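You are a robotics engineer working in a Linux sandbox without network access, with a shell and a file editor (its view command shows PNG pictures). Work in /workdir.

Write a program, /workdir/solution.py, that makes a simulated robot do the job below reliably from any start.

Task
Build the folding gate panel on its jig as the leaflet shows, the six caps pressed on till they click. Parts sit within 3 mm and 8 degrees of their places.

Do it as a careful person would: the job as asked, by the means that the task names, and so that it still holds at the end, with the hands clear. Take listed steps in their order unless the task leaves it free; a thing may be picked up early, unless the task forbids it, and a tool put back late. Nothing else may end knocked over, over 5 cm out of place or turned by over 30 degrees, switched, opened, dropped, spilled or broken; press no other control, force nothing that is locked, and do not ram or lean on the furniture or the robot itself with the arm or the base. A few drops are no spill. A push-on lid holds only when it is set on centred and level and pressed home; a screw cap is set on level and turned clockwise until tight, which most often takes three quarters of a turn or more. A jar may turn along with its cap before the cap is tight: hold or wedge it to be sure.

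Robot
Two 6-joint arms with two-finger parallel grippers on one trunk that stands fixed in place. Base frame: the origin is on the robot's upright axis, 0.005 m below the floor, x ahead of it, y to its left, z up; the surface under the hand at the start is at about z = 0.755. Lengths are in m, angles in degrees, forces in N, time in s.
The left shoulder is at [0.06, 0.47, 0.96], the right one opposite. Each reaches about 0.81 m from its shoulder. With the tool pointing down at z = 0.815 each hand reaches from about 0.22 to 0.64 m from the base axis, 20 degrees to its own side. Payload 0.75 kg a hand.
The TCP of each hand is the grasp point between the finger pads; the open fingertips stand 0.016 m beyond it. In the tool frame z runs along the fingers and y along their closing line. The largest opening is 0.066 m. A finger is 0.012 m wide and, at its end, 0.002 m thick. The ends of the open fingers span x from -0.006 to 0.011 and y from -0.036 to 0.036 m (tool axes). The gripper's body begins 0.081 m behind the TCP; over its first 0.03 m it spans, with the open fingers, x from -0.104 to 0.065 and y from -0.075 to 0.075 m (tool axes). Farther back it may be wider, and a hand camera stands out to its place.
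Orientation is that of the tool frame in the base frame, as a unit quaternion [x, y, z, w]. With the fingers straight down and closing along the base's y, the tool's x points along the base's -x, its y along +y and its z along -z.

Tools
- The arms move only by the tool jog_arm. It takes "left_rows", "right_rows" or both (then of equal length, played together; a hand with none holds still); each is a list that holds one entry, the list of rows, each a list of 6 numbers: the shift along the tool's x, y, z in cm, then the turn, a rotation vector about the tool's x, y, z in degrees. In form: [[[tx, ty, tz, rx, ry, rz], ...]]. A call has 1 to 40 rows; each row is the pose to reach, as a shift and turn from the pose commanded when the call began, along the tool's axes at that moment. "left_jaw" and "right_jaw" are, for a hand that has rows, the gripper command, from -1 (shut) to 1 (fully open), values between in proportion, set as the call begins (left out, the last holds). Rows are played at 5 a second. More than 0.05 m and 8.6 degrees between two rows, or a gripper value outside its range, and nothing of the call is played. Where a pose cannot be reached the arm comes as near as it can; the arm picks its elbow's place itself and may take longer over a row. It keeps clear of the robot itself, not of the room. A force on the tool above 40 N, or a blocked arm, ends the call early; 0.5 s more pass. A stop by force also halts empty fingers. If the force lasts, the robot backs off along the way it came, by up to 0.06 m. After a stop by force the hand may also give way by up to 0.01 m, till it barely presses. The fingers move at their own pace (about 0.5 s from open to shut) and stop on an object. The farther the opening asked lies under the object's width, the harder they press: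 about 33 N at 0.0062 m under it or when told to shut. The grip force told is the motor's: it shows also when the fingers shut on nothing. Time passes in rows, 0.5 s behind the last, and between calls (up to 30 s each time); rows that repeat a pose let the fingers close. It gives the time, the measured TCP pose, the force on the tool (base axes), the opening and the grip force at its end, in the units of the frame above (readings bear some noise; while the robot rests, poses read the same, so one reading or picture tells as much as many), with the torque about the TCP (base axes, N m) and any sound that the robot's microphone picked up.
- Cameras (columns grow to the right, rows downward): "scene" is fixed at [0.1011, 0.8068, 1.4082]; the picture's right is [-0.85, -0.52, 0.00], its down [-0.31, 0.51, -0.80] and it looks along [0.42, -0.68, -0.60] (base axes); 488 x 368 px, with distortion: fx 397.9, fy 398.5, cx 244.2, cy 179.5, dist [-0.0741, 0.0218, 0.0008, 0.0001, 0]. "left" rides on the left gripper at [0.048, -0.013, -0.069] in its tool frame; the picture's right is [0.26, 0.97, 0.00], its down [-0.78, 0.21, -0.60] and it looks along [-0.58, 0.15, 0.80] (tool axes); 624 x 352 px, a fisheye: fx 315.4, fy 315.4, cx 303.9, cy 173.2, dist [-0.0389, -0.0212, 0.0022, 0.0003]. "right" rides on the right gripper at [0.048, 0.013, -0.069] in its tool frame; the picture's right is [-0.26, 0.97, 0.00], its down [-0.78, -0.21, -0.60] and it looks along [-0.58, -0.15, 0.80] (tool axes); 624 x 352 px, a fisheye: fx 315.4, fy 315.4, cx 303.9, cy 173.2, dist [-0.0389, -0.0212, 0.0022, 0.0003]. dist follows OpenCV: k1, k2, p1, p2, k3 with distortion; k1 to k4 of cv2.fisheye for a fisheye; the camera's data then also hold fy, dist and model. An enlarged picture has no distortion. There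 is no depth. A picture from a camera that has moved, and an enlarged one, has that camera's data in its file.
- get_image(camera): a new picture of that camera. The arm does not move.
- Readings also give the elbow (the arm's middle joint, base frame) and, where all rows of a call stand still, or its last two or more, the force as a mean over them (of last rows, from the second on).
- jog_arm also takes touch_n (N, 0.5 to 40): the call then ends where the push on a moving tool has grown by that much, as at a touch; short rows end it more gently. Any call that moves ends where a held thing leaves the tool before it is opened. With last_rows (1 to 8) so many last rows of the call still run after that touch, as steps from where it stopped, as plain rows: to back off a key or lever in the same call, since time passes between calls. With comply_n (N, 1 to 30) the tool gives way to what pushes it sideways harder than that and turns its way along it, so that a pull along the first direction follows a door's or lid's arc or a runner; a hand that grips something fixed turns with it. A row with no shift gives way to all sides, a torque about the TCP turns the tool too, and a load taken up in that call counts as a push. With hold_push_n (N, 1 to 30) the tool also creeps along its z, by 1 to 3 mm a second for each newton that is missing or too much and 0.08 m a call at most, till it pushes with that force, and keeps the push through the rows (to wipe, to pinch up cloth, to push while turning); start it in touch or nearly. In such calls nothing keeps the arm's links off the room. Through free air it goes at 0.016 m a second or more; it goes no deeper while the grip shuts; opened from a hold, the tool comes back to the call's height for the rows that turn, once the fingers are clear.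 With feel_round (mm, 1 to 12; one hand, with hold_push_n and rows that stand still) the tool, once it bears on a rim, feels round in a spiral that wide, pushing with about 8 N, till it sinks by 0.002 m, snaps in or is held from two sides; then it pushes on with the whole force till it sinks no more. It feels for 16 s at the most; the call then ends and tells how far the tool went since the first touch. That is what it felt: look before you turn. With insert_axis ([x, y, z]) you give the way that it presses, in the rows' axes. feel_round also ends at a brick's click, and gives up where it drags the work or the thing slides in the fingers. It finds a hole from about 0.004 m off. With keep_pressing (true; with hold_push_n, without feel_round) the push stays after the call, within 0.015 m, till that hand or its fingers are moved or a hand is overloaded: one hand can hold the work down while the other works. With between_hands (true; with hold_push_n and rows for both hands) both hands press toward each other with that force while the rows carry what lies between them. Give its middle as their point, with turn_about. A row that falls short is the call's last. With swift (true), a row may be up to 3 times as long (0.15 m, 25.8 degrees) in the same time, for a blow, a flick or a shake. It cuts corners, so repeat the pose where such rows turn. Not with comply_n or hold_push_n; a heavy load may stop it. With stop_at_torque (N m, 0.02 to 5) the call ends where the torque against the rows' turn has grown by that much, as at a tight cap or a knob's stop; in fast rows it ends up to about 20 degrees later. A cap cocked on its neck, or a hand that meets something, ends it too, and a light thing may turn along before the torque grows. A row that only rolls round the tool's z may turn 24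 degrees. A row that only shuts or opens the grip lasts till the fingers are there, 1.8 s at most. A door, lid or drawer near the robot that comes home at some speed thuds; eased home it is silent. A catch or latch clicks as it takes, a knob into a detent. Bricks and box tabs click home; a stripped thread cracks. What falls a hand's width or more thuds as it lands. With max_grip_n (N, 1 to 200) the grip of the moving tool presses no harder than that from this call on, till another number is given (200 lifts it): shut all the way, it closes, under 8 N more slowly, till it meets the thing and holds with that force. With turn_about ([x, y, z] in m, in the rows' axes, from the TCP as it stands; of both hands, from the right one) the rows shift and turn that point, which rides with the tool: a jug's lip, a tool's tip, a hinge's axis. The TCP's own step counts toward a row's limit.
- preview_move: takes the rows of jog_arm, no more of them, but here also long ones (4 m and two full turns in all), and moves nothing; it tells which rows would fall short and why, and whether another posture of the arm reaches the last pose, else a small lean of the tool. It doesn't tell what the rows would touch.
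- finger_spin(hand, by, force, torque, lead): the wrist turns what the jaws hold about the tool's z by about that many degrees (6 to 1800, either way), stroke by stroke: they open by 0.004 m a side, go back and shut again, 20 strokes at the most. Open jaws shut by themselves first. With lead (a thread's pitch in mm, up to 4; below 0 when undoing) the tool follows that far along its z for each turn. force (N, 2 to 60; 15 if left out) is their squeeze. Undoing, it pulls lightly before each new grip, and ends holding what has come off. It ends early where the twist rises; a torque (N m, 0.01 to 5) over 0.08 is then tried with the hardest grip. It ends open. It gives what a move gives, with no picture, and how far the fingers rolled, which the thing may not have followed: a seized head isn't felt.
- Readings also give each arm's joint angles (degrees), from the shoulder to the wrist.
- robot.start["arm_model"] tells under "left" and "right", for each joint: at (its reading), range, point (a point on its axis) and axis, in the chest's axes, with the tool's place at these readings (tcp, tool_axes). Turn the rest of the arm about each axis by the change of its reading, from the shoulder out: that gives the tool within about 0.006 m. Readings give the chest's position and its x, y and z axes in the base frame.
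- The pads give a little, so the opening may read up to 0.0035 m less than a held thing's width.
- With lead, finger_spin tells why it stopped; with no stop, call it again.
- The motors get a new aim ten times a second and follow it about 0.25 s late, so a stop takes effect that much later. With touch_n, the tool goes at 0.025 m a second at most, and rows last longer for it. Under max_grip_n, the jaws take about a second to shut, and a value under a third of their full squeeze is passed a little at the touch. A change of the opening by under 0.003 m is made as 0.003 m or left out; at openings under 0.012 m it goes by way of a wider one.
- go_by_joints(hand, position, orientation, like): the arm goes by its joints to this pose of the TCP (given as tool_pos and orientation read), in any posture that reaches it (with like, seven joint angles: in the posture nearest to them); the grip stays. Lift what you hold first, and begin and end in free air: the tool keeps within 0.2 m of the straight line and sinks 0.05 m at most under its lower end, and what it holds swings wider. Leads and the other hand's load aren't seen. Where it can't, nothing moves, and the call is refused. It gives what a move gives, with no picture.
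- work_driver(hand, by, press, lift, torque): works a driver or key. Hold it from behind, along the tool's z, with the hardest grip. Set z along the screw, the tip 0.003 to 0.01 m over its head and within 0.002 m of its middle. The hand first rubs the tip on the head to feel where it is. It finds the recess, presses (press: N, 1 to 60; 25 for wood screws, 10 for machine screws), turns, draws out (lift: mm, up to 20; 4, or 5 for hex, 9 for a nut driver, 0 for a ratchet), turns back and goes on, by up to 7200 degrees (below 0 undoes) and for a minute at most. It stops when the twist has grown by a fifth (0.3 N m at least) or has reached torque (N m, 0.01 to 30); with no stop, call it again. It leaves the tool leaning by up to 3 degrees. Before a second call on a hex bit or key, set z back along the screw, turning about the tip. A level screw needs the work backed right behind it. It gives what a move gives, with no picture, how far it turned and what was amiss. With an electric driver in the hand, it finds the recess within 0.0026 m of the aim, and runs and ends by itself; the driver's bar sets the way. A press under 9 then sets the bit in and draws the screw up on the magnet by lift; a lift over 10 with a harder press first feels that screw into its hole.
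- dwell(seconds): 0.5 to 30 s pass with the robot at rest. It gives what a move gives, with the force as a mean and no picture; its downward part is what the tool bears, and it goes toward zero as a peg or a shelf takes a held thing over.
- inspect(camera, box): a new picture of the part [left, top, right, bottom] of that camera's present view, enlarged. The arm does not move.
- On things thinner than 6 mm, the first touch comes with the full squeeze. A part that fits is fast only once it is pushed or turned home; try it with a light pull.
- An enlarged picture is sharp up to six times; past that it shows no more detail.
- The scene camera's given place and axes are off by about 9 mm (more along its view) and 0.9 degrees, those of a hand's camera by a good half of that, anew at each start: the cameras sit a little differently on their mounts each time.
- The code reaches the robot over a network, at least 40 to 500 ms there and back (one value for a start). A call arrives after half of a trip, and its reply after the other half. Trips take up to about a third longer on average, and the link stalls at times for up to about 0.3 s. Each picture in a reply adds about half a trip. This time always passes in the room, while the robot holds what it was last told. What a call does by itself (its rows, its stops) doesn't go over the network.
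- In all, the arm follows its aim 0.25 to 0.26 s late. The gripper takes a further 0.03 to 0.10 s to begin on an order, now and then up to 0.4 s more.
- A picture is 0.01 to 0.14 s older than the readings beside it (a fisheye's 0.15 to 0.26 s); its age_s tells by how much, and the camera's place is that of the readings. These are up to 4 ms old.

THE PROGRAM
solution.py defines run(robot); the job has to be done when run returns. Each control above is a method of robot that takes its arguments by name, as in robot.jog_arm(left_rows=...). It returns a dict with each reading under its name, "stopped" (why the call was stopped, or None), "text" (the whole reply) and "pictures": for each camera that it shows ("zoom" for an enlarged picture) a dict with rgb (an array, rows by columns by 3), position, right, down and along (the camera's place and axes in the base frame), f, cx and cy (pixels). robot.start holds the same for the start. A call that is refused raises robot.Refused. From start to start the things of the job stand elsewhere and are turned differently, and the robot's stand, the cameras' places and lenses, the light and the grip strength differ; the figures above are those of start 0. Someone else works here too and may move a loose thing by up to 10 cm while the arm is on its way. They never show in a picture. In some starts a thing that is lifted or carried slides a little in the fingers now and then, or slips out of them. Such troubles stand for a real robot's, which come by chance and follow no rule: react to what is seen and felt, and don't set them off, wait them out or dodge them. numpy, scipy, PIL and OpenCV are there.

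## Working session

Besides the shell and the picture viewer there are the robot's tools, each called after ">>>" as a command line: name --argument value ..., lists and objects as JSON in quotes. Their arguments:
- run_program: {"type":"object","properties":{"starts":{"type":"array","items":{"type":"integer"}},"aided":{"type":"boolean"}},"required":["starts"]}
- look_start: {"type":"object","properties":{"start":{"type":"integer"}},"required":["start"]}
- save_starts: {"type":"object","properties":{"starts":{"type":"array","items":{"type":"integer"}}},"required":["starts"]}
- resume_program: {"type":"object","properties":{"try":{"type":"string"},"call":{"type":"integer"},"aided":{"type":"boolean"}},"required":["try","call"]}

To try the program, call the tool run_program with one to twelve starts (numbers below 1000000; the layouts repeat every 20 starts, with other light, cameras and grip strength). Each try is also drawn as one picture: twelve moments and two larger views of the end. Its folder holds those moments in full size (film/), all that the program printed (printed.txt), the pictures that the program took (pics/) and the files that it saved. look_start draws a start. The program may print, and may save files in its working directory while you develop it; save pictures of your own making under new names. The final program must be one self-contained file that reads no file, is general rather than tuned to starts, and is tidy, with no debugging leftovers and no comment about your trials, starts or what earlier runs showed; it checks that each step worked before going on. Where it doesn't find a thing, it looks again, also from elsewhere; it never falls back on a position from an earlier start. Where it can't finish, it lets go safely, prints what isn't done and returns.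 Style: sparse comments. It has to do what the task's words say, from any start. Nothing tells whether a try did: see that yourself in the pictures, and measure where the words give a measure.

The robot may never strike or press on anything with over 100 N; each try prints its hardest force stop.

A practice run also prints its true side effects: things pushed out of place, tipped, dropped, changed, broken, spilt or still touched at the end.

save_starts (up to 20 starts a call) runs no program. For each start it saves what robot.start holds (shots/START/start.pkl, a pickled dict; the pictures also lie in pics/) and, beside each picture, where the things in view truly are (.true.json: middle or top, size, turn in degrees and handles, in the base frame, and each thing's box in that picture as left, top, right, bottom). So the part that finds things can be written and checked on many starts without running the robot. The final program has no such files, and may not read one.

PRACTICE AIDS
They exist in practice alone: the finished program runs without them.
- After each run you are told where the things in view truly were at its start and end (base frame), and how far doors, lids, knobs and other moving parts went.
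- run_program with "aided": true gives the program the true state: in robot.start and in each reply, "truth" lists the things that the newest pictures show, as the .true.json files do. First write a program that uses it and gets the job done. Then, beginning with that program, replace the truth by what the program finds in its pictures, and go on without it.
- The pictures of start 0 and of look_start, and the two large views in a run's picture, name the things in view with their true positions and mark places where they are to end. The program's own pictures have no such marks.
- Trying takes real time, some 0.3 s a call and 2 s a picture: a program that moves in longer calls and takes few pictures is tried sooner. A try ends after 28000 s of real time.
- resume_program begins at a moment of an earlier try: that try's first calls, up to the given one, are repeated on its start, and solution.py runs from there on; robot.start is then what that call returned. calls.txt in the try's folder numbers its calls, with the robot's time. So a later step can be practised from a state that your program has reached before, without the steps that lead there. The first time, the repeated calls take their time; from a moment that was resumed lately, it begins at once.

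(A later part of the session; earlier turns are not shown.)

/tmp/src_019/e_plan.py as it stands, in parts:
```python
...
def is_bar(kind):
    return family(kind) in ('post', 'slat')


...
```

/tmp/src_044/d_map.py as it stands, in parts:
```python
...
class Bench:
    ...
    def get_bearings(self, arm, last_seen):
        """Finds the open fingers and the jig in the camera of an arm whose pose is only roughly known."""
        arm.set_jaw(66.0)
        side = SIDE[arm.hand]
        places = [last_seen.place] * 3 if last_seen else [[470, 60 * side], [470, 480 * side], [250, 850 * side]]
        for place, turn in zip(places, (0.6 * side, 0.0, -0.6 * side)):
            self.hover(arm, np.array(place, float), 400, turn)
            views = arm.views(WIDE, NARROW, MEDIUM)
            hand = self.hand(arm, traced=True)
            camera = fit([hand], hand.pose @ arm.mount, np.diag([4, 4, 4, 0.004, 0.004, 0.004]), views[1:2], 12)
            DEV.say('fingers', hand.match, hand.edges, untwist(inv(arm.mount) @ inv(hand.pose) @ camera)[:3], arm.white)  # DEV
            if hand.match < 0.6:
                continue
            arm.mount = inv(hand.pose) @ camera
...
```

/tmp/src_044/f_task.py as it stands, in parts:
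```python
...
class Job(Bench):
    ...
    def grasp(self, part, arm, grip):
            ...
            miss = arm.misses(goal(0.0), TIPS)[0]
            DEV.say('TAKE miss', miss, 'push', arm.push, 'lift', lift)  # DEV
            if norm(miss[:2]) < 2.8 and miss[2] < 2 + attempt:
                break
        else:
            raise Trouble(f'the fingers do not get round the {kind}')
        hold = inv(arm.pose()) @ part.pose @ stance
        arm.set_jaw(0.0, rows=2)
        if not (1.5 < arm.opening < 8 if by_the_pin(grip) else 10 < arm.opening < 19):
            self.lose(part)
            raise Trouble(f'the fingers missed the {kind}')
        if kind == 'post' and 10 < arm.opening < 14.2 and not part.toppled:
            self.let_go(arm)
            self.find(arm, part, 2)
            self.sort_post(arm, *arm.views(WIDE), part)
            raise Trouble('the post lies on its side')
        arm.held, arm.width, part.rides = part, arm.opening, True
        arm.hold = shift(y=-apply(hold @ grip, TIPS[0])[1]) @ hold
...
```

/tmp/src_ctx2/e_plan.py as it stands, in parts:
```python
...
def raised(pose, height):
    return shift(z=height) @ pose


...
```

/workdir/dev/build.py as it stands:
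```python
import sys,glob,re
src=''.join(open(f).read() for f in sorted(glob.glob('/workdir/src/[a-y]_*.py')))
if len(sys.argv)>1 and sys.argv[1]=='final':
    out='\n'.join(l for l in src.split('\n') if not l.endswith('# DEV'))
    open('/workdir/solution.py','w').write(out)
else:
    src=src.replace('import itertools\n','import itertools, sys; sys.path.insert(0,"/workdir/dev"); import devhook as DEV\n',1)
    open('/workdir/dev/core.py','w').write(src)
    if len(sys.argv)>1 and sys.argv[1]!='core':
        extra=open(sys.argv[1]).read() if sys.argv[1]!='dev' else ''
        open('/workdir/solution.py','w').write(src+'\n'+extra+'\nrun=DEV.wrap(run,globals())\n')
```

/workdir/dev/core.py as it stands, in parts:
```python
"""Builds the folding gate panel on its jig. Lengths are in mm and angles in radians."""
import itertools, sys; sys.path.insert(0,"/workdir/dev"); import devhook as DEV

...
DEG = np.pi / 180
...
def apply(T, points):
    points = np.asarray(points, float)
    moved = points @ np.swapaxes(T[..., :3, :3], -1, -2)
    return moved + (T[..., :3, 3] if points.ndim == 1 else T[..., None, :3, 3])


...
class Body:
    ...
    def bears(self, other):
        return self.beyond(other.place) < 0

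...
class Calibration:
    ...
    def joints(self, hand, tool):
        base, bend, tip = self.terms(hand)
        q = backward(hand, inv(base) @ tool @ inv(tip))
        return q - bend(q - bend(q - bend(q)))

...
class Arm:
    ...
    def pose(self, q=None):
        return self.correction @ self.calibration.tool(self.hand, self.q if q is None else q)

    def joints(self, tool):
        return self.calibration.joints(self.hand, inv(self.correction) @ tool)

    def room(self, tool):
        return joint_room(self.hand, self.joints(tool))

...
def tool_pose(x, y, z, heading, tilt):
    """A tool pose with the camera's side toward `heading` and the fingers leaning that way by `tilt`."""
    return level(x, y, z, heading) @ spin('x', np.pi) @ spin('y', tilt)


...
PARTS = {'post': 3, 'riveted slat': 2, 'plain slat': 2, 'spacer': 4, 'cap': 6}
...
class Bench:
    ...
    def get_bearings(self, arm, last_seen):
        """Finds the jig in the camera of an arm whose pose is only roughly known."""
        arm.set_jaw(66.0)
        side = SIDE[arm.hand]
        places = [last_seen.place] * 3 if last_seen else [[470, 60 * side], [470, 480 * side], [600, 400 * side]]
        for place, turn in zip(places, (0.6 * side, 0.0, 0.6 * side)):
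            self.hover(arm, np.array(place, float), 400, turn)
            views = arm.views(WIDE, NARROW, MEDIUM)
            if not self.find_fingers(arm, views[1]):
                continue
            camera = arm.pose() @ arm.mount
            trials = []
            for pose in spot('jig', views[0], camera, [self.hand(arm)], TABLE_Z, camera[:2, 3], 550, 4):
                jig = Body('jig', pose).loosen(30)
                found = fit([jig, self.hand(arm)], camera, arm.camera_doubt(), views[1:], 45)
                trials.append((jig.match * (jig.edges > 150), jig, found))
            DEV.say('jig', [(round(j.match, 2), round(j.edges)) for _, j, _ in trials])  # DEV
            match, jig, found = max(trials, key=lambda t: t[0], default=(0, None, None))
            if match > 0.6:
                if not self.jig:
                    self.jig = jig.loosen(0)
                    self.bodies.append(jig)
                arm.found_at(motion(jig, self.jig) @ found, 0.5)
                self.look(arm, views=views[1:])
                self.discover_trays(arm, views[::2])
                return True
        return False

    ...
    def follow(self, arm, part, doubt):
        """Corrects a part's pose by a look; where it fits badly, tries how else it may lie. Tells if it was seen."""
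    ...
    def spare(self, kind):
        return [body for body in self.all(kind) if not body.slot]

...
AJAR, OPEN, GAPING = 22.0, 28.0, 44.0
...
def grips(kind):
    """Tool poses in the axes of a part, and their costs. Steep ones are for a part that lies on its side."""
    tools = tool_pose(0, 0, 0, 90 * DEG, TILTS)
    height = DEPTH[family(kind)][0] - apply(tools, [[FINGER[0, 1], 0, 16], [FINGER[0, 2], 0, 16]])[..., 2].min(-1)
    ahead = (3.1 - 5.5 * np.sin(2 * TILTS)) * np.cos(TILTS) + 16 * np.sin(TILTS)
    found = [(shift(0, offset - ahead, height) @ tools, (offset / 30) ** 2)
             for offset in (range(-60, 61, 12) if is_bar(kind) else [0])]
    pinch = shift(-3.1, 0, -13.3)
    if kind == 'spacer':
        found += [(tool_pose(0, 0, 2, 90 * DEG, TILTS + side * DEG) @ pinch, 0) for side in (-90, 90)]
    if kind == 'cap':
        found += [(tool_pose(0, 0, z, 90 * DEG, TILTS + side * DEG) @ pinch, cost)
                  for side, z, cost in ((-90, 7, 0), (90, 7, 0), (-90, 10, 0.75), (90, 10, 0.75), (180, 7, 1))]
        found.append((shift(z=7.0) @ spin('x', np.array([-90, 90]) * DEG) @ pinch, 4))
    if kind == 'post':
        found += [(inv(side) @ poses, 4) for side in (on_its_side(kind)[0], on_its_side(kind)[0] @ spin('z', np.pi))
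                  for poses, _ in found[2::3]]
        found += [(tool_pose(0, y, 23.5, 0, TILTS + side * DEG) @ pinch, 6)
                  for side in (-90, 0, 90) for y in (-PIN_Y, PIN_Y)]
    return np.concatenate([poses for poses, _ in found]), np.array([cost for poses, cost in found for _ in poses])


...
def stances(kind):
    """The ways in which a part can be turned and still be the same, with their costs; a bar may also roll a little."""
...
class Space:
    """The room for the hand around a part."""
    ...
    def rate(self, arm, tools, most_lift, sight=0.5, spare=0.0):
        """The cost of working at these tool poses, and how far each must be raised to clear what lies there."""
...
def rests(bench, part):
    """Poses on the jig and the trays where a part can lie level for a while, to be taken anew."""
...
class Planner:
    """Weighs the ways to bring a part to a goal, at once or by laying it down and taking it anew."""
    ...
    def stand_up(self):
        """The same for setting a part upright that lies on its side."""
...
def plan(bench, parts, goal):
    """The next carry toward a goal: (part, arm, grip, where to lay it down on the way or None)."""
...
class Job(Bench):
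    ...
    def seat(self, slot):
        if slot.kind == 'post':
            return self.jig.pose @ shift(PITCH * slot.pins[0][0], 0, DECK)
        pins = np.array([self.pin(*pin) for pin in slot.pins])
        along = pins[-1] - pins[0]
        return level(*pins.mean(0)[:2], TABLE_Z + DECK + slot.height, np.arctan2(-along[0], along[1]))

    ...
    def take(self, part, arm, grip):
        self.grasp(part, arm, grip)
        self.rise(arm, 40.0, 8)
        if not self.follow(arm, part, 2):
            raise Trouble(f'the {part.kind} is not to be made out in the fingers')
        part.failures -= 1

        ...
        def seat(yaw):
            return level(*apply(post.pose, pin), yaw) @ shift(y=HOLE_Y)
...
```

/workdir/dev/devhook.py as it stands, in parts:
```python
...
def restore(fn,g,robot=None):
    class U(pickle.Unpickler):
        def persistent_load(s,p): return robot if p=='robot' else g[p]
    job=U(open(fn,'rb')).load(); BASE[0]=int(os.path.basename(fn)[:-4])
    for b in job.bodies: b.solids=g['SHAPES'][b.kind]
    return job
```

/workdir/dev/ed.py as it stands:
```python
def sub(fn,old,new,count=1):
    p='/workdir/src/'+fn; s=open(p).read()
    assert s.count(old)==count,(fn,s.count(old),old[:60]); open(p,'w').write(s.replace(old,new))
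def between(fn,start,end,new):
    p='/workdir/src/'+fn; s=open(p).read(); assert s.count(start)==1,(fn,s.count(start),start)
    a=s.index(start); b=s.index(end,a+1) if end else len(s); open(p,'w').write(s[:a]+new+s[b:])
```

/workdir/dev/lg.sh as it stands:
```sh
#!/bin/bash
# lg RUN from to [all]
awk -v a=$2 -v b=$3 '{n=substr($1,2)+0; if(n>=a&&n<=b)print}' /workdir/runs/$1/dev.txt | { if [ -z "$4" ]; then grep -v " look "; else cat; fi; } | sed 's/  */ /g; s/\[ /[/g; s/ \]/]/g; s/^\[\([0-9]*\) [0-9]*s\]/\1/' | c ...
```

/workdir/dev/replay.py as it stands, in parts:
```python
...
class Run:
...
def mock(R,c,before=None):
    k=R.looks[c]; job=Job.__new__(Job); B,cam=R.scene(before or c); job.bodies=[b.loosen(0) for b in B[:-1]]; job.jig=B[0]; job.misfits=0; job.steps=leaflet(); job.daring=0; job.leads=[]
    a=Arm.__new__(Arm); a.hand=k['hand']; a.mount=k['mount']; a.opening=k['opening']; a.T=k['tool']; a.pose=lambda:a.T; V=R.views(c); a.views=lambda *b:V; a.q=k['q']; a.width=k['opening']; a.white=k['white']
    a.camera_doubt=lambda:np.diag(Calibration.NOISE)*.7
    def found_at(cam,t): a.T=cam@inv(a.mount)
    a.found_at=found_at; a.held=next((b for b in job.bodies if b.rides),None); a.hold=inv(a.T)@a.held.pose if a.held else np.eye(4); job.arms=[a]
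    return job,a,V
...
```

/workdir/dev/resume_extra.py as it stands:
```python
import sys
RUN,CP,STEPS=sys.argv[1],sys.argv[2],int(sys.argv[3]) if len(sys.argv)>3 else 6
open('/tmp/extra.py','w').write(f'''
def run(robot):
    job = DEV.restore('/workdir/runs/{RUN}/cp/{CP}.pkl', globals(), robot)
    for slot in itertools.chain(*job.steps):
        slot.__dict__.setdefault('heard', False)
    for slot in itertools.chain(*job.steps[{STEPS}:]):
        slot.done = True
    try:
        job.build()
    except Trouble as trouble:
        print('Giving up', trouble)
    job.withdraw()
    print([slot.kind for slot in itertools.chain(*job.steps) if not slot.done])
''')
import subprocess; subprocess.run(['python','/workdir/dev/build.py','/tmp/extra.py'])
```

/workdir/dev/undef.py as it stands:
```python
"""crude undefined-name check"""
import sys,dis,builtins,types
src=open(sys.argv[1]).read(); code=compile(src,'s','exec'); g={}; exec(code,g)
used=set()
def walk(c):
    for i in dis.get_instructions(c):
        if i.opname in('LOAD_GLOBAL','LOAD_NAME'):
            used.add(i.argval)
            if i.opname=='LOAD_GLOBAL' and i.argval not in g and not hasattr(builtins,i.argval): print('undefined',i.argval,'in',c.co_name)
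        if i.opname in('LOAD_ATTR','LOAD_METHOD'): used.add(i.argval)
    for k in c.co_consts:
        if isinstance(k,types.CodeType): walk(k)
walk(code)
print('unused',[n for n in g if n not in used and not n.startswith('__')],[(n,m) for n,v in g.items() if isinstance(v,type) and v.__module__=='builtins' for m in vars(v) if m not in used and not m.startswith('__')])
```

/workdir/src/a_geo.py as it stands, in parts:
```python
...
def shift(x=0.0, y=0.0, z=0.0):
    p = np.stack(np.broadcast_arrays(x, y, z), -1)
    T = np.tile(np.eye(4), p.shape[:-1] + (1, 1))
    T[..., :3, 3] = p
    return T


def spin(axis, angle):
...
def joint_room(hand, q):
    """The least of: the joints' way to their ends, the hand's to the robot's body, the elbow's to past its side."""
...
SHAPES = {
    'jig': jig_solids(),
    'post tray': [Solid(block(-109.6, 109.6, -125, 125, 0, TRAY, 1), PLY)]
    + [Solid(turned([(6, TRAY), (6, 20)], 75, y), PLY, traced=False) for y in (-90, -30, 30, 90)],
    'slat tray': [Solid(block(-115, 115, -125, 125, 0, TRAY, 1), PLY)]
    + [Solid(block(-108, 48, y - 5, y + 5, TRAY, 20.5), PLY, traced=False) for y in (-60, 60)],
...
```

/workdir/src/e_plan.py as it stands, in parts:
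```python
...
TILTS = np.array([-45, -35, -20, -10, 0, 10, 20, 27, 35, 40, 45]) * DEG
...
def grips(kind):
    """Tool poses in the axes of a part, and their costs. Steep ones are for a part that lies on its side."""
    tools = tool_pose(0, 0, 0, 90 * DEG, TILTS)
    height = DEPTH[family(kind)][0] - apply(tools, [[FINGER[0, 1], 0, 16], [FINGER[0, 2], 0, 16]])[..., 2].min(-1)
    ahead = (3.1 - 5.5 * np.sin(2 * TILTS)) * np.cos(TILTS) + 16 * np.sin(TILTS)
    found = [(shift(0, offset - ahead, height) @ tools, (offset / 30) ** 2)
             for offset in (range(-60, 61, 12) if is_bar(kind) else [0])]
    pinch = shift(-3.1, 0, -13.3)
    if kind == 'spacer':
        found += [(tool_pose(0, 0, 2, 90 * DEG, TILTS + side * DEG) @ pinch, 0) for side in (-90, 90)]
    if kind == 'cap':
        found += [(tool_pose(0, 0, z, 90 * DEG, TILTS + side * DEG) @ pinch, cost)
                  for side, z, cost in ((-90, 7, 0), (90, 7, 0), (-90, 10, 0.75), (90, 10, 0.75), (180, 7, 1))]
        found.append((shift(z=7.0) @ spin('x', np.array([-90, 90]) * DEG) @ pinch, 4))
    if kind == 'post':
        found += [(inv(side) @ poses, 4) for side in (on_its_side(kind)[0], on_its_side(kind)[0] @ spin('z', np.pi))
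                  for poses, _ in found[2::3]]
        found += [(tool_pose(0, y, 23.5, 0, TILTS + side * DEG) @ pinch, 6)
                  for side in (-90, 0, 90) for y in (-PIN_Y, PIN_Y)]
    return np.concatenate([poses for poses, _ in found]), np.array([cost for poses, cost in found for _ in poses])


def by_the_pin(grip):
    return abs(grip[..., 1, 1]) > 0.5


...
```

```bash
cd /workdir && cat > /tmp/e2.py <<'E'
import sys; sys.path.insert(0,'/workdir/dev')
from ed import *
sub('d_map.py',"[600, 400 * side]]","[600, 330 * side]]")
sub('d_map.py',"(0.6 * side, 0.0, 0.6 * side)","(0.6 * side, 0.0, -0.6 * side)")
sub('e_plan.py',"TILTS + side * DEG) @ pinch, 0) for side in (-90, 90)]","TILTS + side * DEG) @ pinch, 1) for side in (-90, 90)]")
E
python /tmp/e2.py && python dev/build.py dev && cat > /tmp/t3.py <<'E'
import sys; sys.path.insert(0,'/workdir/dev')
from replay import *
import core,time
R=Run('044_start30018')
for c in (625,663,701,739,778,816,824,862):
    job,a,V=mock(R,c)
    sp=[b for b in job.bodies if b.kind=='spacer'][-1]
    for b in job.bodies:
        if b.kind in PARTS and b is not sp and job.jig.bears(b): b.slot=1
    ok=job.follow(a,sp,4)
    print('=>',c,ok,sp.toppled,apply(inv(job.jig.pose),sp.middle),np.degrees(np.arctan2(*(inv(job.jig.pose)@sp.pose)[1::-1,2])))
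    if c==625: keep=inv(job.jig.pose)@sp.pose
job=DEV.restore('runs/044_start30018/cp/622.pkl', vars(core))
sp=job.spare('spacer')[0]; sp.pose=job.jig.pose@keep
slot=[s for s in job.steps[4] if not s.done][0]
t=time.time(); print(plan(job,[sp],job.seat(slot))[2:],time.time()-t)
E
python /tmp/t3.py 2>&1 | grep -v " look \| jig "
```

```text
[-1 0s]   retry 0.28 0.24 0.94 0.91 9 [-0.84 -0.8   5.8 ]
[-1 0s]   part 0.94 0.91/69 w 50.5 [   1.11   -0.33    7.8   120.07   14.3  -120.07]
=> 625 True True [-32.08 -89.3   22.3 ] 101.25913278828747
[-1 0s]   retry 0.29 0.24 0.89 0.79 11 [-1.4  -0.62  5.8 ]
[-1 0s]   part 0.89 0.79/99 w 50.5 [   0.54   -0.14    7.8   119.92   14.56 -119.92]
=> 663 True True [-32.16 -88.71  22.3 ] 101.52756697338812
[-1 0s]   retry 0.27 0.27 0.94 0.9 9 [-0.73 -0.64  5.8 ]
[-1 0s]   part 0.94 0.90/64 w 50.5 [   1.22   -0.19    7.8   120.41   13.69 -120.41]
=> 701 True True [-32.19 -89.43  22.3 ] 100.65182563013725
[-1 0s]   retry 0.33 0.24 0.95 0.9 10 [-0.85 -0.52  5.8 ]
[-1 0s]   part 0.95 0.90/64 w 50.5 [   1.1    -0.05    7.8   120.11   14.22 -120.11]
=> 739 True True [-31.74 -89.27  22.3 ] 101.18635161492462
[-1 0s]   retry 0.21 0.20 0.92 0.83 3 [-1.14 -0.88  5.8 ]
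[-1 0s]   part 0.92 0.83/101 w 50.5 [ -3.09  -1.32   7.8  -10.04  89.59  10.04]
=> 778 True True [-32.02 -88.98  22.3 ] -79.53236607801014
[-1 0s]   retry 0.21 0.23 0.83 0.72 3 [1.01 0.44 5.8 ]
[-1 0s]   part 0.83 0.72/66 w 50.5 [ -0.93  -0.03   7.8  -10.71  89.54  10.71]
=> 816 True True [-31.66 -89.21  22.3 ] -78.52299835879857
[-1 0s]   retry 0.30 0.18 0.94 0.93 3 [2.53 0.26 5.8 ]
[-1 0s]   part 0.94 0.93/61 w 50.5 [ 0.58 -0.17  7.8  -9.87 89.61  9.87]
=> 824 True True [-32.12 -89.48  22.3 ] -79.6178245199549
[-1 0s]   retry 0.39 0.40 0.5 0.46 4 [ 0.29 -1.7   5.8 ]
[-1 0s]   part 0.39 0.40/44 w 50.5 [-0.04  0.07  0.    0.    0.    0.  ]
=> 862 False False [-26.02 -87.63  16.5 ] 0.0
Traceback (most recent call last):
  File "/tmp/t3.py", line 16, in <module>
    t=time.time(); print(plan(job,[sp],job.seat(slot))[2:],time.time()-t)
                         ~~~~^^^^^^^^^^^^^^^^^^^^^^^^^
  File "/workdir/dev/core.py", line 1546, in plan
    raise NoWay(f'no arm can bring a {planner.part.kind} to its place')
core.NoWay: no arm can bring a spacer to its place
```

```bash
cd /workdir && cat >> /tmp/t3.py <<'E'
E
sed -i 's/^t=time.time(); print(plan.*//; s/(625,663,701,739,778,816,824,862)/(625,)/' /tmp/t3.py; cat >> /tmp/t3.py <<'E'
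G,d=grips('spacer')
for op in (OPEN,AJAR):
  S=Space(job,sp,op)
  for arm in job.arms:
    turns,_=stances('spacer')
    tools=sp.pose@turns@G[:,None]
    cost,lift=S.rate(arm,tools,100)
    for g,t in zip(*np.nonzero(np.isfinite(cost))):
        if lift[g,t]<12: print(op,arm.hand,g,t,round(cost[g,t],1),round(lift[g,t],1),np.degrees(np.arcsin(tools[g,t][2,:2])).round())
E
python /tmp/t3.py 2>&1 | grep -v " look \| jig " | sort -k6 -n | head -30
```

```text
=> 625 True True [-32.08 -89.3   22.3 ] 101.25913278828747
[-1 0s]   part 0.94 0.91/69 w 50.5 [   1.11   -0.33    7.8   120.07   14.3  -120.07]
22.0 right 16 7 2.5 0.5 [  9. -20.]
22.0 right 25 25 5.6 0.5 [-9. 20.]
[-1 0s]   retry 0.28 0.24 0.94 0.91 9 [-0.84 -0.8   5.8 ]
22.0 right 24 25 2.6 1.2 [-19.  20.]
22.0 right 17 7 1.4 2.0 [ 19. -20.]
22.0 right 23 25 5.0 2.0 [-33.  20.]
22.0 right 16 8 7.7 2.7 [ 10. -10.]
22.0 right 18 7 1.5 3.5 [ 25. -20.]
28.0 right 25 25 5.9 3.5 [-9. 20.]
22.0 right 24 26 2.8 4.1 [-20.  10.]
22.0 right 17 8 1.4 4.8 [ 20. -10.]
22.0 right 19 7 3.8 5.4 [ 33. -20.]
22.0 right 18 8 1.2 6.4 [ 27. -10.]
22.0 right 23 26 3.5 7.2 [-34.  10.]
22.0 right 24 27 3.6 7.2 [-20.   0.]
22.0 right 17 9 1.9 8.0 [20. -0.]
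28.0 right 16 7 3.3 8.1 [  9. -20.]
22.0 right 19 8 1.8 8.8 [ 34. -10.]
28.0 right 24 25 3.4 9.0 [-19.  20.]
28.0 right 17 7 2.2 9.2 [ 19. -20.]
22.0 right 18 9 1.1 9.6 [27. -0.]
22.0 right 22 26 5.5 9.8 [-44.  10.]
28.0 right 18 7 2.1 10.0 [ 25. -20.]
22.0 right 20 8 2.7 10.1 [ 39. -10.]
22.0 right 23 27 3.1 10.4 [-35.   0.]
28.0 right 23 25 5.8 10.5 [-33.  20.]
28.0 right 19 7 4.3 10.9 [ 33. -20.]
28.0 right 16 8 8.5 11.0 [ 10. -10.]
```

```bash
cd /workdir && cat > /tmp/e3.py <<'E'
import sys; sys.path.insert(0,'/workdir/dev')
from ed import *
between('e_plan.py','''    if kind == 'spacer':
        found +=''','''    if kind == 'post':
        found +=''','''    if not is_bar(kind):
        middle = SHAPES[kind][0].middle[2]
        sides = [(-90, middle, 0), (90, middle, 0)] + [(-90, 10, 0.75), (90, 10, 0.75), (180, 7, 1)] * (kind == 'cap')
        found += [(tool_pose(0, 0, z, 90 * DEG, TILTS + side * DEG) @ pinch, cost + (kind == 'spacer'))
                  for side, z, cost in sides]
        found.append((shift(z=middle) @ spin('x', np.array([-90, 90]) * DEG) @ pinch, 4))
''')
sub('f_task.py','''        if not (1.5 < arm.opening < 8 if by_the_pin(grip) else 10 < arm.opening < 19):
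''','''        thin = by_the_pin(grip) or kind == 'spacer' and abs(grip[2, 1]) > 0.5
        if not (1.5 < arm.opening < 8 if thin else 10 < arm.opening < 19):
''')
E
python /tmp/e3.py && python dev/build.py dev && sed -i '/^G,d=grips/,$d' /tmp/t3.py && echo 't=time.time(); print(plan(job,[sp],job.seat(slot))[2:],time.time()-t)' >> /tmp/t3.py && python /tmp/t3.py | tail -12; grep -h "load.* w [0-7]\." runs/0[34]*/dev.txt | sed 's/.* w \([0-9.]*\) .*/\1/' | sort -n | uniq -c
```

```text
[-1 0s] look r reach 10 match 1005/1440 jig 0.71 0.54 cam [ 0.    0.02 -0.    0.    0.    0.  ]
[-1 0s]   retry 0.28 0.24 0.94 0.91 9 [-0.84 -0.8   5.8 ]
[-1 0s]   part 0.94 0.91/69 w 50.5 [   1.11   -0.33    7.8   120.07   14.3  -120.07]
=> 625 True True [-32.08 -89.3   22.3 ] 101.25913278828747
     18 4.6
     11 4.8
     12 4.9
     26 5.0
     18 5.1
     15 5.2
     19 5.3Traceback (most recent call last):
  File "/tmp/t3.py", line 17, in <module>
    t=time.time(); print(plan(job,[sp],job.seat(slot))[2:],time.time()-t)
                         ~~~~^^^^^^^^^^^^^^^^^^^^^^^^^
  File "/workdir/dev/core.py", line 1546, in plan
    raise NoWay(f'no arm can bring a {planner.part.kind} to its place')
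core.NoWay: no arm can bring a spacer to its place
```

```bash
cd /workdir && sed -i '$d' /tmp/t3.py && cat >> /tmp/t3.py <<'E'
P=Planner(job,sp); print(P.take.round(1))
spots=rests(job,sp); print(len(spots))
t=time.time(); tot,rest=P.stand_up(); print(tot.min(),time.time()-t)
E
python /tmp/t3.py | tail -12
```

```text
[-1 0s] look r reach 10 match 1005/1440 jig 0.71 0.54 cam [ 0.    0.02 -0.    0.    0.    0.  ]
[-1 0s]   retry 0.28 0.24 0.94 0.91 9 [-0.84 -0.8   5.8 ]
[-1 0s]   part 0.94 0.91/69 w 50.5 [   1.11   -0.33    7.8   120.07   14.3  -120.07]
=> 625 True True [-32.08 -89.3   22.3 ] 101.25913278828747
[[inf inf inf inf inf inf inf inf inf inf inf inf inf inf inf inf inf inf inf inf inf inf inf inf inf inf inf inf inf inf inf inf inf inf inf]
 [inf inf inf inf inf inf inf inf inf inf inf inf inf inf inf inf inf inf inf inf inf inf inf inf inf inf inf inf inf inf inf inf inf inf inf]]
101
inf 2.871835708618164
```

```bash
cd /workdir && sed -i '/^P=Planner/,$d' /tmp/t3.py && cat >> /tmp/t3.py <<'E'
for back in (0,3,5):
  G=shift(z=2.0) @ spin('x', np.array([-90, 90]) * DEG) @ shift(-3.1,0,-13.3-back)
  for op in (OPEN,AJAR):
    S=Space(job,sp,op)
    for arm in job.arms:
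      turns,_=stances('spacer')
      tools=sp.pose@turns@G[:,None]
      cost,lift=S.rate(arm,tools,100)
      print(back,op,arm.hand,[(int(np.degrees(np.arcsin(tools[g,t][2,0]))),float(round(lift[g,t],1))) for g,t in zip(*np.nonzero(np.isfinite(cost)))])
E
python /tmp/t3.py | tail -12
```

```text
0 28.0 left []
0 28.0 right []
0 22.0 left []
0 22.0 right []
3 28.0 left []
3 28.0 right []
3 22.0 left []
3 22.0 right []
5 28.0 left []
5 28.0 right []
5 22.0 left []
5 22.0 right []
```

```bash
cd /workdir && cat >> /tmp/t3.py <<'E'
print(tools[0,:,2,2].round(1), tools[0,:,2,1].round(1)); near=(tools[..., 2, 2] < -0.6); print((arm.joints(tools[near])/DEG).round(), arm.room(tools[near]))
print(joint_room('right',arm.q), joint_room('right',arm.q[None]))
E
python /tmp/t3.py | tail -30
```

```text
3 22.0 left []
3 22.0 right []
5 28.0 left []
5 28.0 right []
5 22.0 left []
5 22.0 right []
[ 0.   0.2  0.3  0.5  0.6  0.8  0.9  0.9  1.   1.   1.   0.9  0.9  0.8  0.6  0.5  0.3  0.2  0.  -0.2 -0.3 -0.5 -0.6 -0.8 -0.9 -0.9 -1.  -1.  -1.  -0.9 -0.9 -0.8 -0.6 -0.5 -0.3 -0.2] [-0. -0. -0. -0. -0. -0. -0. -0. -0.  0. -0. -0. -0. -0. -0. -0. -0. -0. -0. -0. -0. -0. -0. -0. -0. -0. -0. -0. -0. -0. -0. -0. -0. -0. -0. -0.]
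[[ 26.  71. -55.  52.  71.  85.]
 [ 28.  71. -59.  40.  72.  94.]
 [ 31.  74. -70.  29.  78. 104.]
 [ nan  nan  nan  nan  nan  nan]
 [ nan  nan  nan  nan  nan  nan]
 [ nan  nan  nan  nan  nan  nan]
 [ nan  nan  nan  nan  nan  nan]
 [ nan  nan  nan  nan  nan  nan]
 [ nan  nan  nan  nan  nan  nan]
 [ nan  nan  nan  nan  nan  nan]
 [ nan  nan  nan  nan  nan  nan]
 [ 26.  71. -55.  52.  71. -94.]
 [ 29.  70. -60.  40.  72. -85.]
 [ 32.  75. -73.  29.  79. -75.]
 [ nan  nan  nan  nan  nan  nan]
 [ nan  nan  nan  nan  nan  nan]
 [ nan  nan  nan  nan  nan  nan]
 [ nan  nan  nan  nan  nan  nan]
 [ nan  nan  nan  nan  nan  nan]
 [ nan  nan  nan  nan  nan  nan]
 [ nan  nan  nan  nan  nan  nan]
 [ nan  nan  nan  nan  nan  nan]] [-0.08 -0.06 -0.21 -1.   -1.   -1.   -1.   -1.   -1.   -1.   -1.   -0.06 -0.06 -0.27 -1.   -1.   -1.   -1.   -1.   -1.   -1.   -1.  ]
0.26397390851364827 [0.26]
```

```bash
cd /workdir && sed -i '/^for back in/,$d' /tmp/t3.py && cat >> /tmp/t3.py <<'E'
for back in (0,4):
  G=shift(z=2.0) @ spin('x', np.array([-110,-70,70,110]) * DEG) @ shift(-3.1,0,-13.3-back)
  for op in (OPEN,AJAR):
    S=Space(job,sp,op)
    for arm in job.arms:
      turns,_=stances('spacer')
      tools=sp.pose@turns@G[:,None]
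      cost,lift=S.rate(arm,tools,100)
      print(back,op,arm.hand,[(int(np.degrees(np.arcsin(tools[g,t][2,0]))),float(round(lift[g,t],1))) for g,t in zip(*np.nonzero(np.isfinite(cost)))])
E
python /tmp/t3.py | tail -8
```

```text
0 28.0 left [(-39, 18.2), (40, 19.6)]
0 28.0 right [(50, 14.2), (40, 4.4), (30, 2.2), (19, 3.5), (10, 7.9), (0, 12.5), (-9, 13.9), (-50, 10.6), (-40, 2.1), (-30, 4.5), (-20, 9.3), (-10, 10.9), (0, 12.5)]
0 22.0 left [(-39, 14.7), (40, 16.6)]
0 22.0 right [(50, 7.3), (40, 1.3), (30, 1.3), (19, 1.0), (10, 0.5), (0, 3.7), (-9, 5.5), (-50, 1.1), (-40, 1.4), (-30, 1.3), (-20, 1.0), (-10, 5.4), (0, 7.3)]
4 28.0 left [(-39, 15.3), (40, 16.8)]
4 28.0 right [(50, 11.8), (40, 1.6), (30, 0.0), (19, 0.0), (10, 4.2), (0, 5.6), (-9, 10.2), (-50, 5.1), (-40, 0.0), (-30, 0.0), (-20, 2.3), (-10, 7.2), (0, 8.8)]
4 22.0 left [(-39, 11.8), (40, 15.5)]
4 22.0 right [(50, 5.8), (40, 0.0), (30, 0.0), (19, 0.0), (10, 0.0), (0, 0.0), (-9, 5.2), (-50, 0.0), (-40, 0.0), (-30, 0.0), (-20, 0.0), (-10, 0.0), (0, 3.6)]
```

```bash
cd /workdir && cat > /tmp/e4.py <<'E'
import sys; sys.path.insert(0,'/workdir/dev')
from ed import *
between('e_plan.py','''    if not is_bar(kind):
        middle =''','''    if kind == 'post':
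        found +=''','''    if kind == 'spacer':
        found += [(tool_pose(0, 0, 2, 90 * DEG, TILTS + side * DEG) @ pinch, 1) for side in (-90, 90)]
        found += [(shift(z=2.0) @ spin('x', np.add(side, [-20, 0, 20]) * DEG) @ raised(pinch, -3.5), 4)
                  for side in (-90, 90)]
    if kind == 'cap':
        found += [(tool_pose(0, 0, z, 90 * DEG, TILTS + side * DEG) @ pinch, cost)
                  for side, z, cost in ((-90, 7, 0), (90, 7, 0), (-90, 10, 0.75), (90, 10, 0.75), (180, 7, 1))]
        found.append((shift(z=7.0) @ spin('x', np.array([-90, 90]) * DEG) @ pinch, 4))
''')
E
python /tmp/e4.py && python dev/build.py dev && sed -i '/^for back in/,$d' /tmp/t3.py && echo 't=time.time(); print(plan(job,[sp],job.seat(slot))[2:],time.time()-t)' >> /tmp/t3.py && python /tmp/t3.py | tail -12; python dev/resume_extra.py 044_start30018 622 5; python dev/undef.py solution.py; diff /tmp/src_044/e_plan.py src/e_plan.py
```

```text
[-1 0s] look r reach 10 match 1005/1440 jig 0.71 0.54 cam [ 0.    0.02 -0.    0.    0.    0.  ]
[-1 0s]   retry 0.28 0.24 0.94 0.91 9 [-0.84 -0.8   5.8 ]
[-1 0s]   part 0.94 0.91/69 w 50.5 [   1.11   -0.33    7.8   120.07   14.3  -120.07]
=> 625 True True [-32.08 -89.3   22.3 ] 101.25913278828747
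[-1 0s] PLAN spacer right tilt 0 off -2 cost 19.74 rest [-321.22  120.38   18.3    -2.22]
(array([[  1.  ,   0.  ,   0.  ,  -3.1 ],
       [  0.  ,  -0.34,   0.94, -15.79],
       [  0.  ,  -0.94,  -0.34,   7.75],
       [  0.  ,   0.  ,   0.  ,   1.  ]]), array([[   0.  ,    1.  ,    0.04,  353.92],
       [  -0.  ,    0.04,   -1.  , -353.56],
       [  -1.  ,    0.  ,    0.  ,  773.3 ],
       [   0.  ,    0.  ,    0.  ,    1.  ]])) 3.75028657913208
unused [] []
44a45,48
>     if kind == 'spacer':
>         found += [(tool_pose(0, 0, 2, 90 * DEG, TILTS + side * DEG) @ pinch, 1) for side in (-90, 90)]
>         found += [(shift(z=2.0) @ spin('x', np.add(side, [-20, 0, 20]) * DEG) @ raised(pinch, -3.5), 4)
>                   for side in (-90, 90)]
```

>>> resume_program --try "044_start30018" --call 622 --aided true

```text
start 30018: the program ran to its end; ended at 1176 s after 70 calls; force stops 0; side effects: none; picture: runs/045_start30018/film.png
truly, at the start (base frame, m): gate jig middle [0.463, -0.025, 0.767], turned -87.0 degrees; gate post middle [0.467, 0.302, 0.783], turned -74.0 degrees; gate post middle [0.454, 0.348, 0.783], turned -74.0 degrees; gate post middle [0.441, 0.394, 0.783], turned -74.0 degrees; riveted slat middle [0.458, -0.275, 0.783], turned -87.0 degrees; plain slat middle [0.455, -0.234, 0.78], turned -87.0 degrees; riveted slat middle [0.463, -0.357, 0.783], turned -87.0 degrees; plain slat middle [0.46, -0.316, 0.78], turned -87.0 degrees; brass spacer middle [0.398, 0.219, 0.779], turned -74.0 degrees; brass spacer middle [0.455, 0.236, 0.779], turned -74.0 degrees; brass spacer middle [0.513, 0.253, 0.779], turned -74.0 degrees; brass spacer middle [0.571, 0.27, 0.779], turned -74.0 degrees; press cap middle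 [0.346, -0.436, 0.775], turned -7.0 degrees; press cap middle [0.403, -0.416, 0.775], turned 3.0 degrees; press cap middle [0.445, -0.414, 0.775], turned 3.0 degrees; press cap middle [0.487, -0.411, 0.775], turned 3.0 degrees
truly, at the end (base frame, m): gate jig middle [0.463, -0.025, 0.767], turned -87.0 degrees; gate post middle [0.463, -0.025, 0.786], turned -87.0 degrees; gate post middle [0.457, 0.1, 0.786], turned 93.0 degrees; gate post middle [0.471, -0.15, 0.786], turned -87.0 degrees; riveted slat middle [0.467, -0.088, 0.79], turned 57.0 degrees; plain slat middle [0.467, -0.088, 0.791], turned 130.0 degrees; riveted slat middle [0.46, 0.038, 0.79], turned -123.0 degrees; plain slat middle [0.46, 0.038, 0.791], turned 130.0 degrees; brass spacer middle [0.555, -0.146, 0.791], turned -20.0 degrees; brass spacer middle [0.386, -0.155, 0.787], turned -161.0 degrees; press cap middle [0.346, -0.436, 0.775], turned -7.0 degrees; press cap middle [0.372, 0.095, 0.8], turned -24.0 degrees; press cap middle [0.445, -0.414, 0.775], turned 3.0 degrees; press cap middle [0.487, -0.411, 0.775], turned 3.0 degrees; press cap middle [0.537, -0.399, 0.775], turned 8.0 degrees; press cap middle [0.571, -0.406, 0.775], turned 3.0 degrees
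Trying again: the spacer lies another way round.
[]
real 180 s cpu 11 s
```

```bash
cd /workdir && bash dev/lg.sh 045_start30018 0 80 all | grep -v " look \| jig " | cut -c1-130 | head -50
```

```text
0 PLAN spacer right tilt 40 off 3 cost 1.46 
3 retry 0.26 0.22 0.96 0.93 9 [-0.89 -0.83 5.8]
3 part 0.96 0.93/69 w 50.5 [1.05 -0.37 7.8 120.15 14.15 -120.15]
3 TROUBLE the spacer lies another way round
3 PLAN spacer right tilt 0 off -2 cost 20.08 rest [-321.22 120.38 18.3 -2.22]
6 part 0.89 0.84/84 w 50.5 [0. -0.02 -0.02 0.75 0. -0.]
9 part 0.89 0.86/108 w 27.5 [0. -0.22 -0.05 -1. 0. 0.]
12 TAKE miss [-0.12 0.4 -0.37] push -1.57 lift 0.0
16 retry 0.56 0.34 0.6 0.47 11 [-0.59 -0.72 0.63]
16 load 0.56 0.34/43 w 3.5 [0. -0. 0. -0. -0. 0.]
20 retry 0.72 0.67 0.78 0.74 9 [-0.04 -0.24 0.1]
20 load 0.72 0.67/43 w 3.5 [-0.81 -0.57 -0.12 -0.26 0.03 0.22]
20 guides
23 retry 0.68 0.66 0.92 0.86 8 [-0.27 -1.09 -1.47]
23 load 0.92 0.86/41 w 3.5 [-1.38 1.22 0.62 -7.59 12.74 -0.86]
24 SETTLED [0.03 0.09 -0.06] play 0.07
25 DOWN -0.5 [0.08 0.18 -0.77] push 0.47
30 retry 0.35 0.11 0.97 0.93 2 [-3.68 -2.74 -5.8]
30 part 0.97 0.93/95 w 49.5 [7.8 -3.79 4.59 -0. -90. 0.]
30 TROUBLE the spacer lies another way round
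30 PLAN spacer right tilt 27 off 3 cost 6.84 
34 part 0.92 0.85/78 w 49.5 [-1.12 0.07 0. 0. 0. 0.]
37 part 0.97 0.94/120 w 27.5 [0.15 0.11 0. 0. 0. 0.]
40 TAKE miss [0.75 0.57 0.63] push 5.75 lift 3.68
44 load 0.99 0.96/94 w 14.7 [-0.18 -0.19 -0.3 -0.05 -0.27 -0.]
48 load 0.95 0.88/92 w 14.7 [0.12 -0.01 0.53 -0.04 -0.26 0.]
48 guides [-124.68 -0.4]
51 load 0.86 0.83/92 w 14.7 [-0.09 -0.12 -0.07 0.1 -0. -0.]
57 SETTLED [0.15 -0.18 0.46] play 0.05
58 DOWN 13.5 [-0.11 0.67 -0.19] push -0.03
59 DOWN 11.2 [-0.65 0.04 -0.14] push 0.79
60 DOWN 5.0 [0.16 0.13 -0.21] push 0.01
62 load 0.85 0.82/89 w 14.7 [0.02 0.32 0.13 0. -0. 0.]
62 SEEN [0.4 -0.29 -7.72]
63 DOWN -0.5 [0.23 -0.49 0.] push 0.68
68 PUT 0.75 0.56/77 col 0.92 [-0.18 -1.01]
68 DONE spacer ((-1, -1),)
```

```bash
cd /workdir && python dev/build.py dev && python dev/undef.py solution.py && cp -r src /tmp/src_046
```

```text
unused [] []
```

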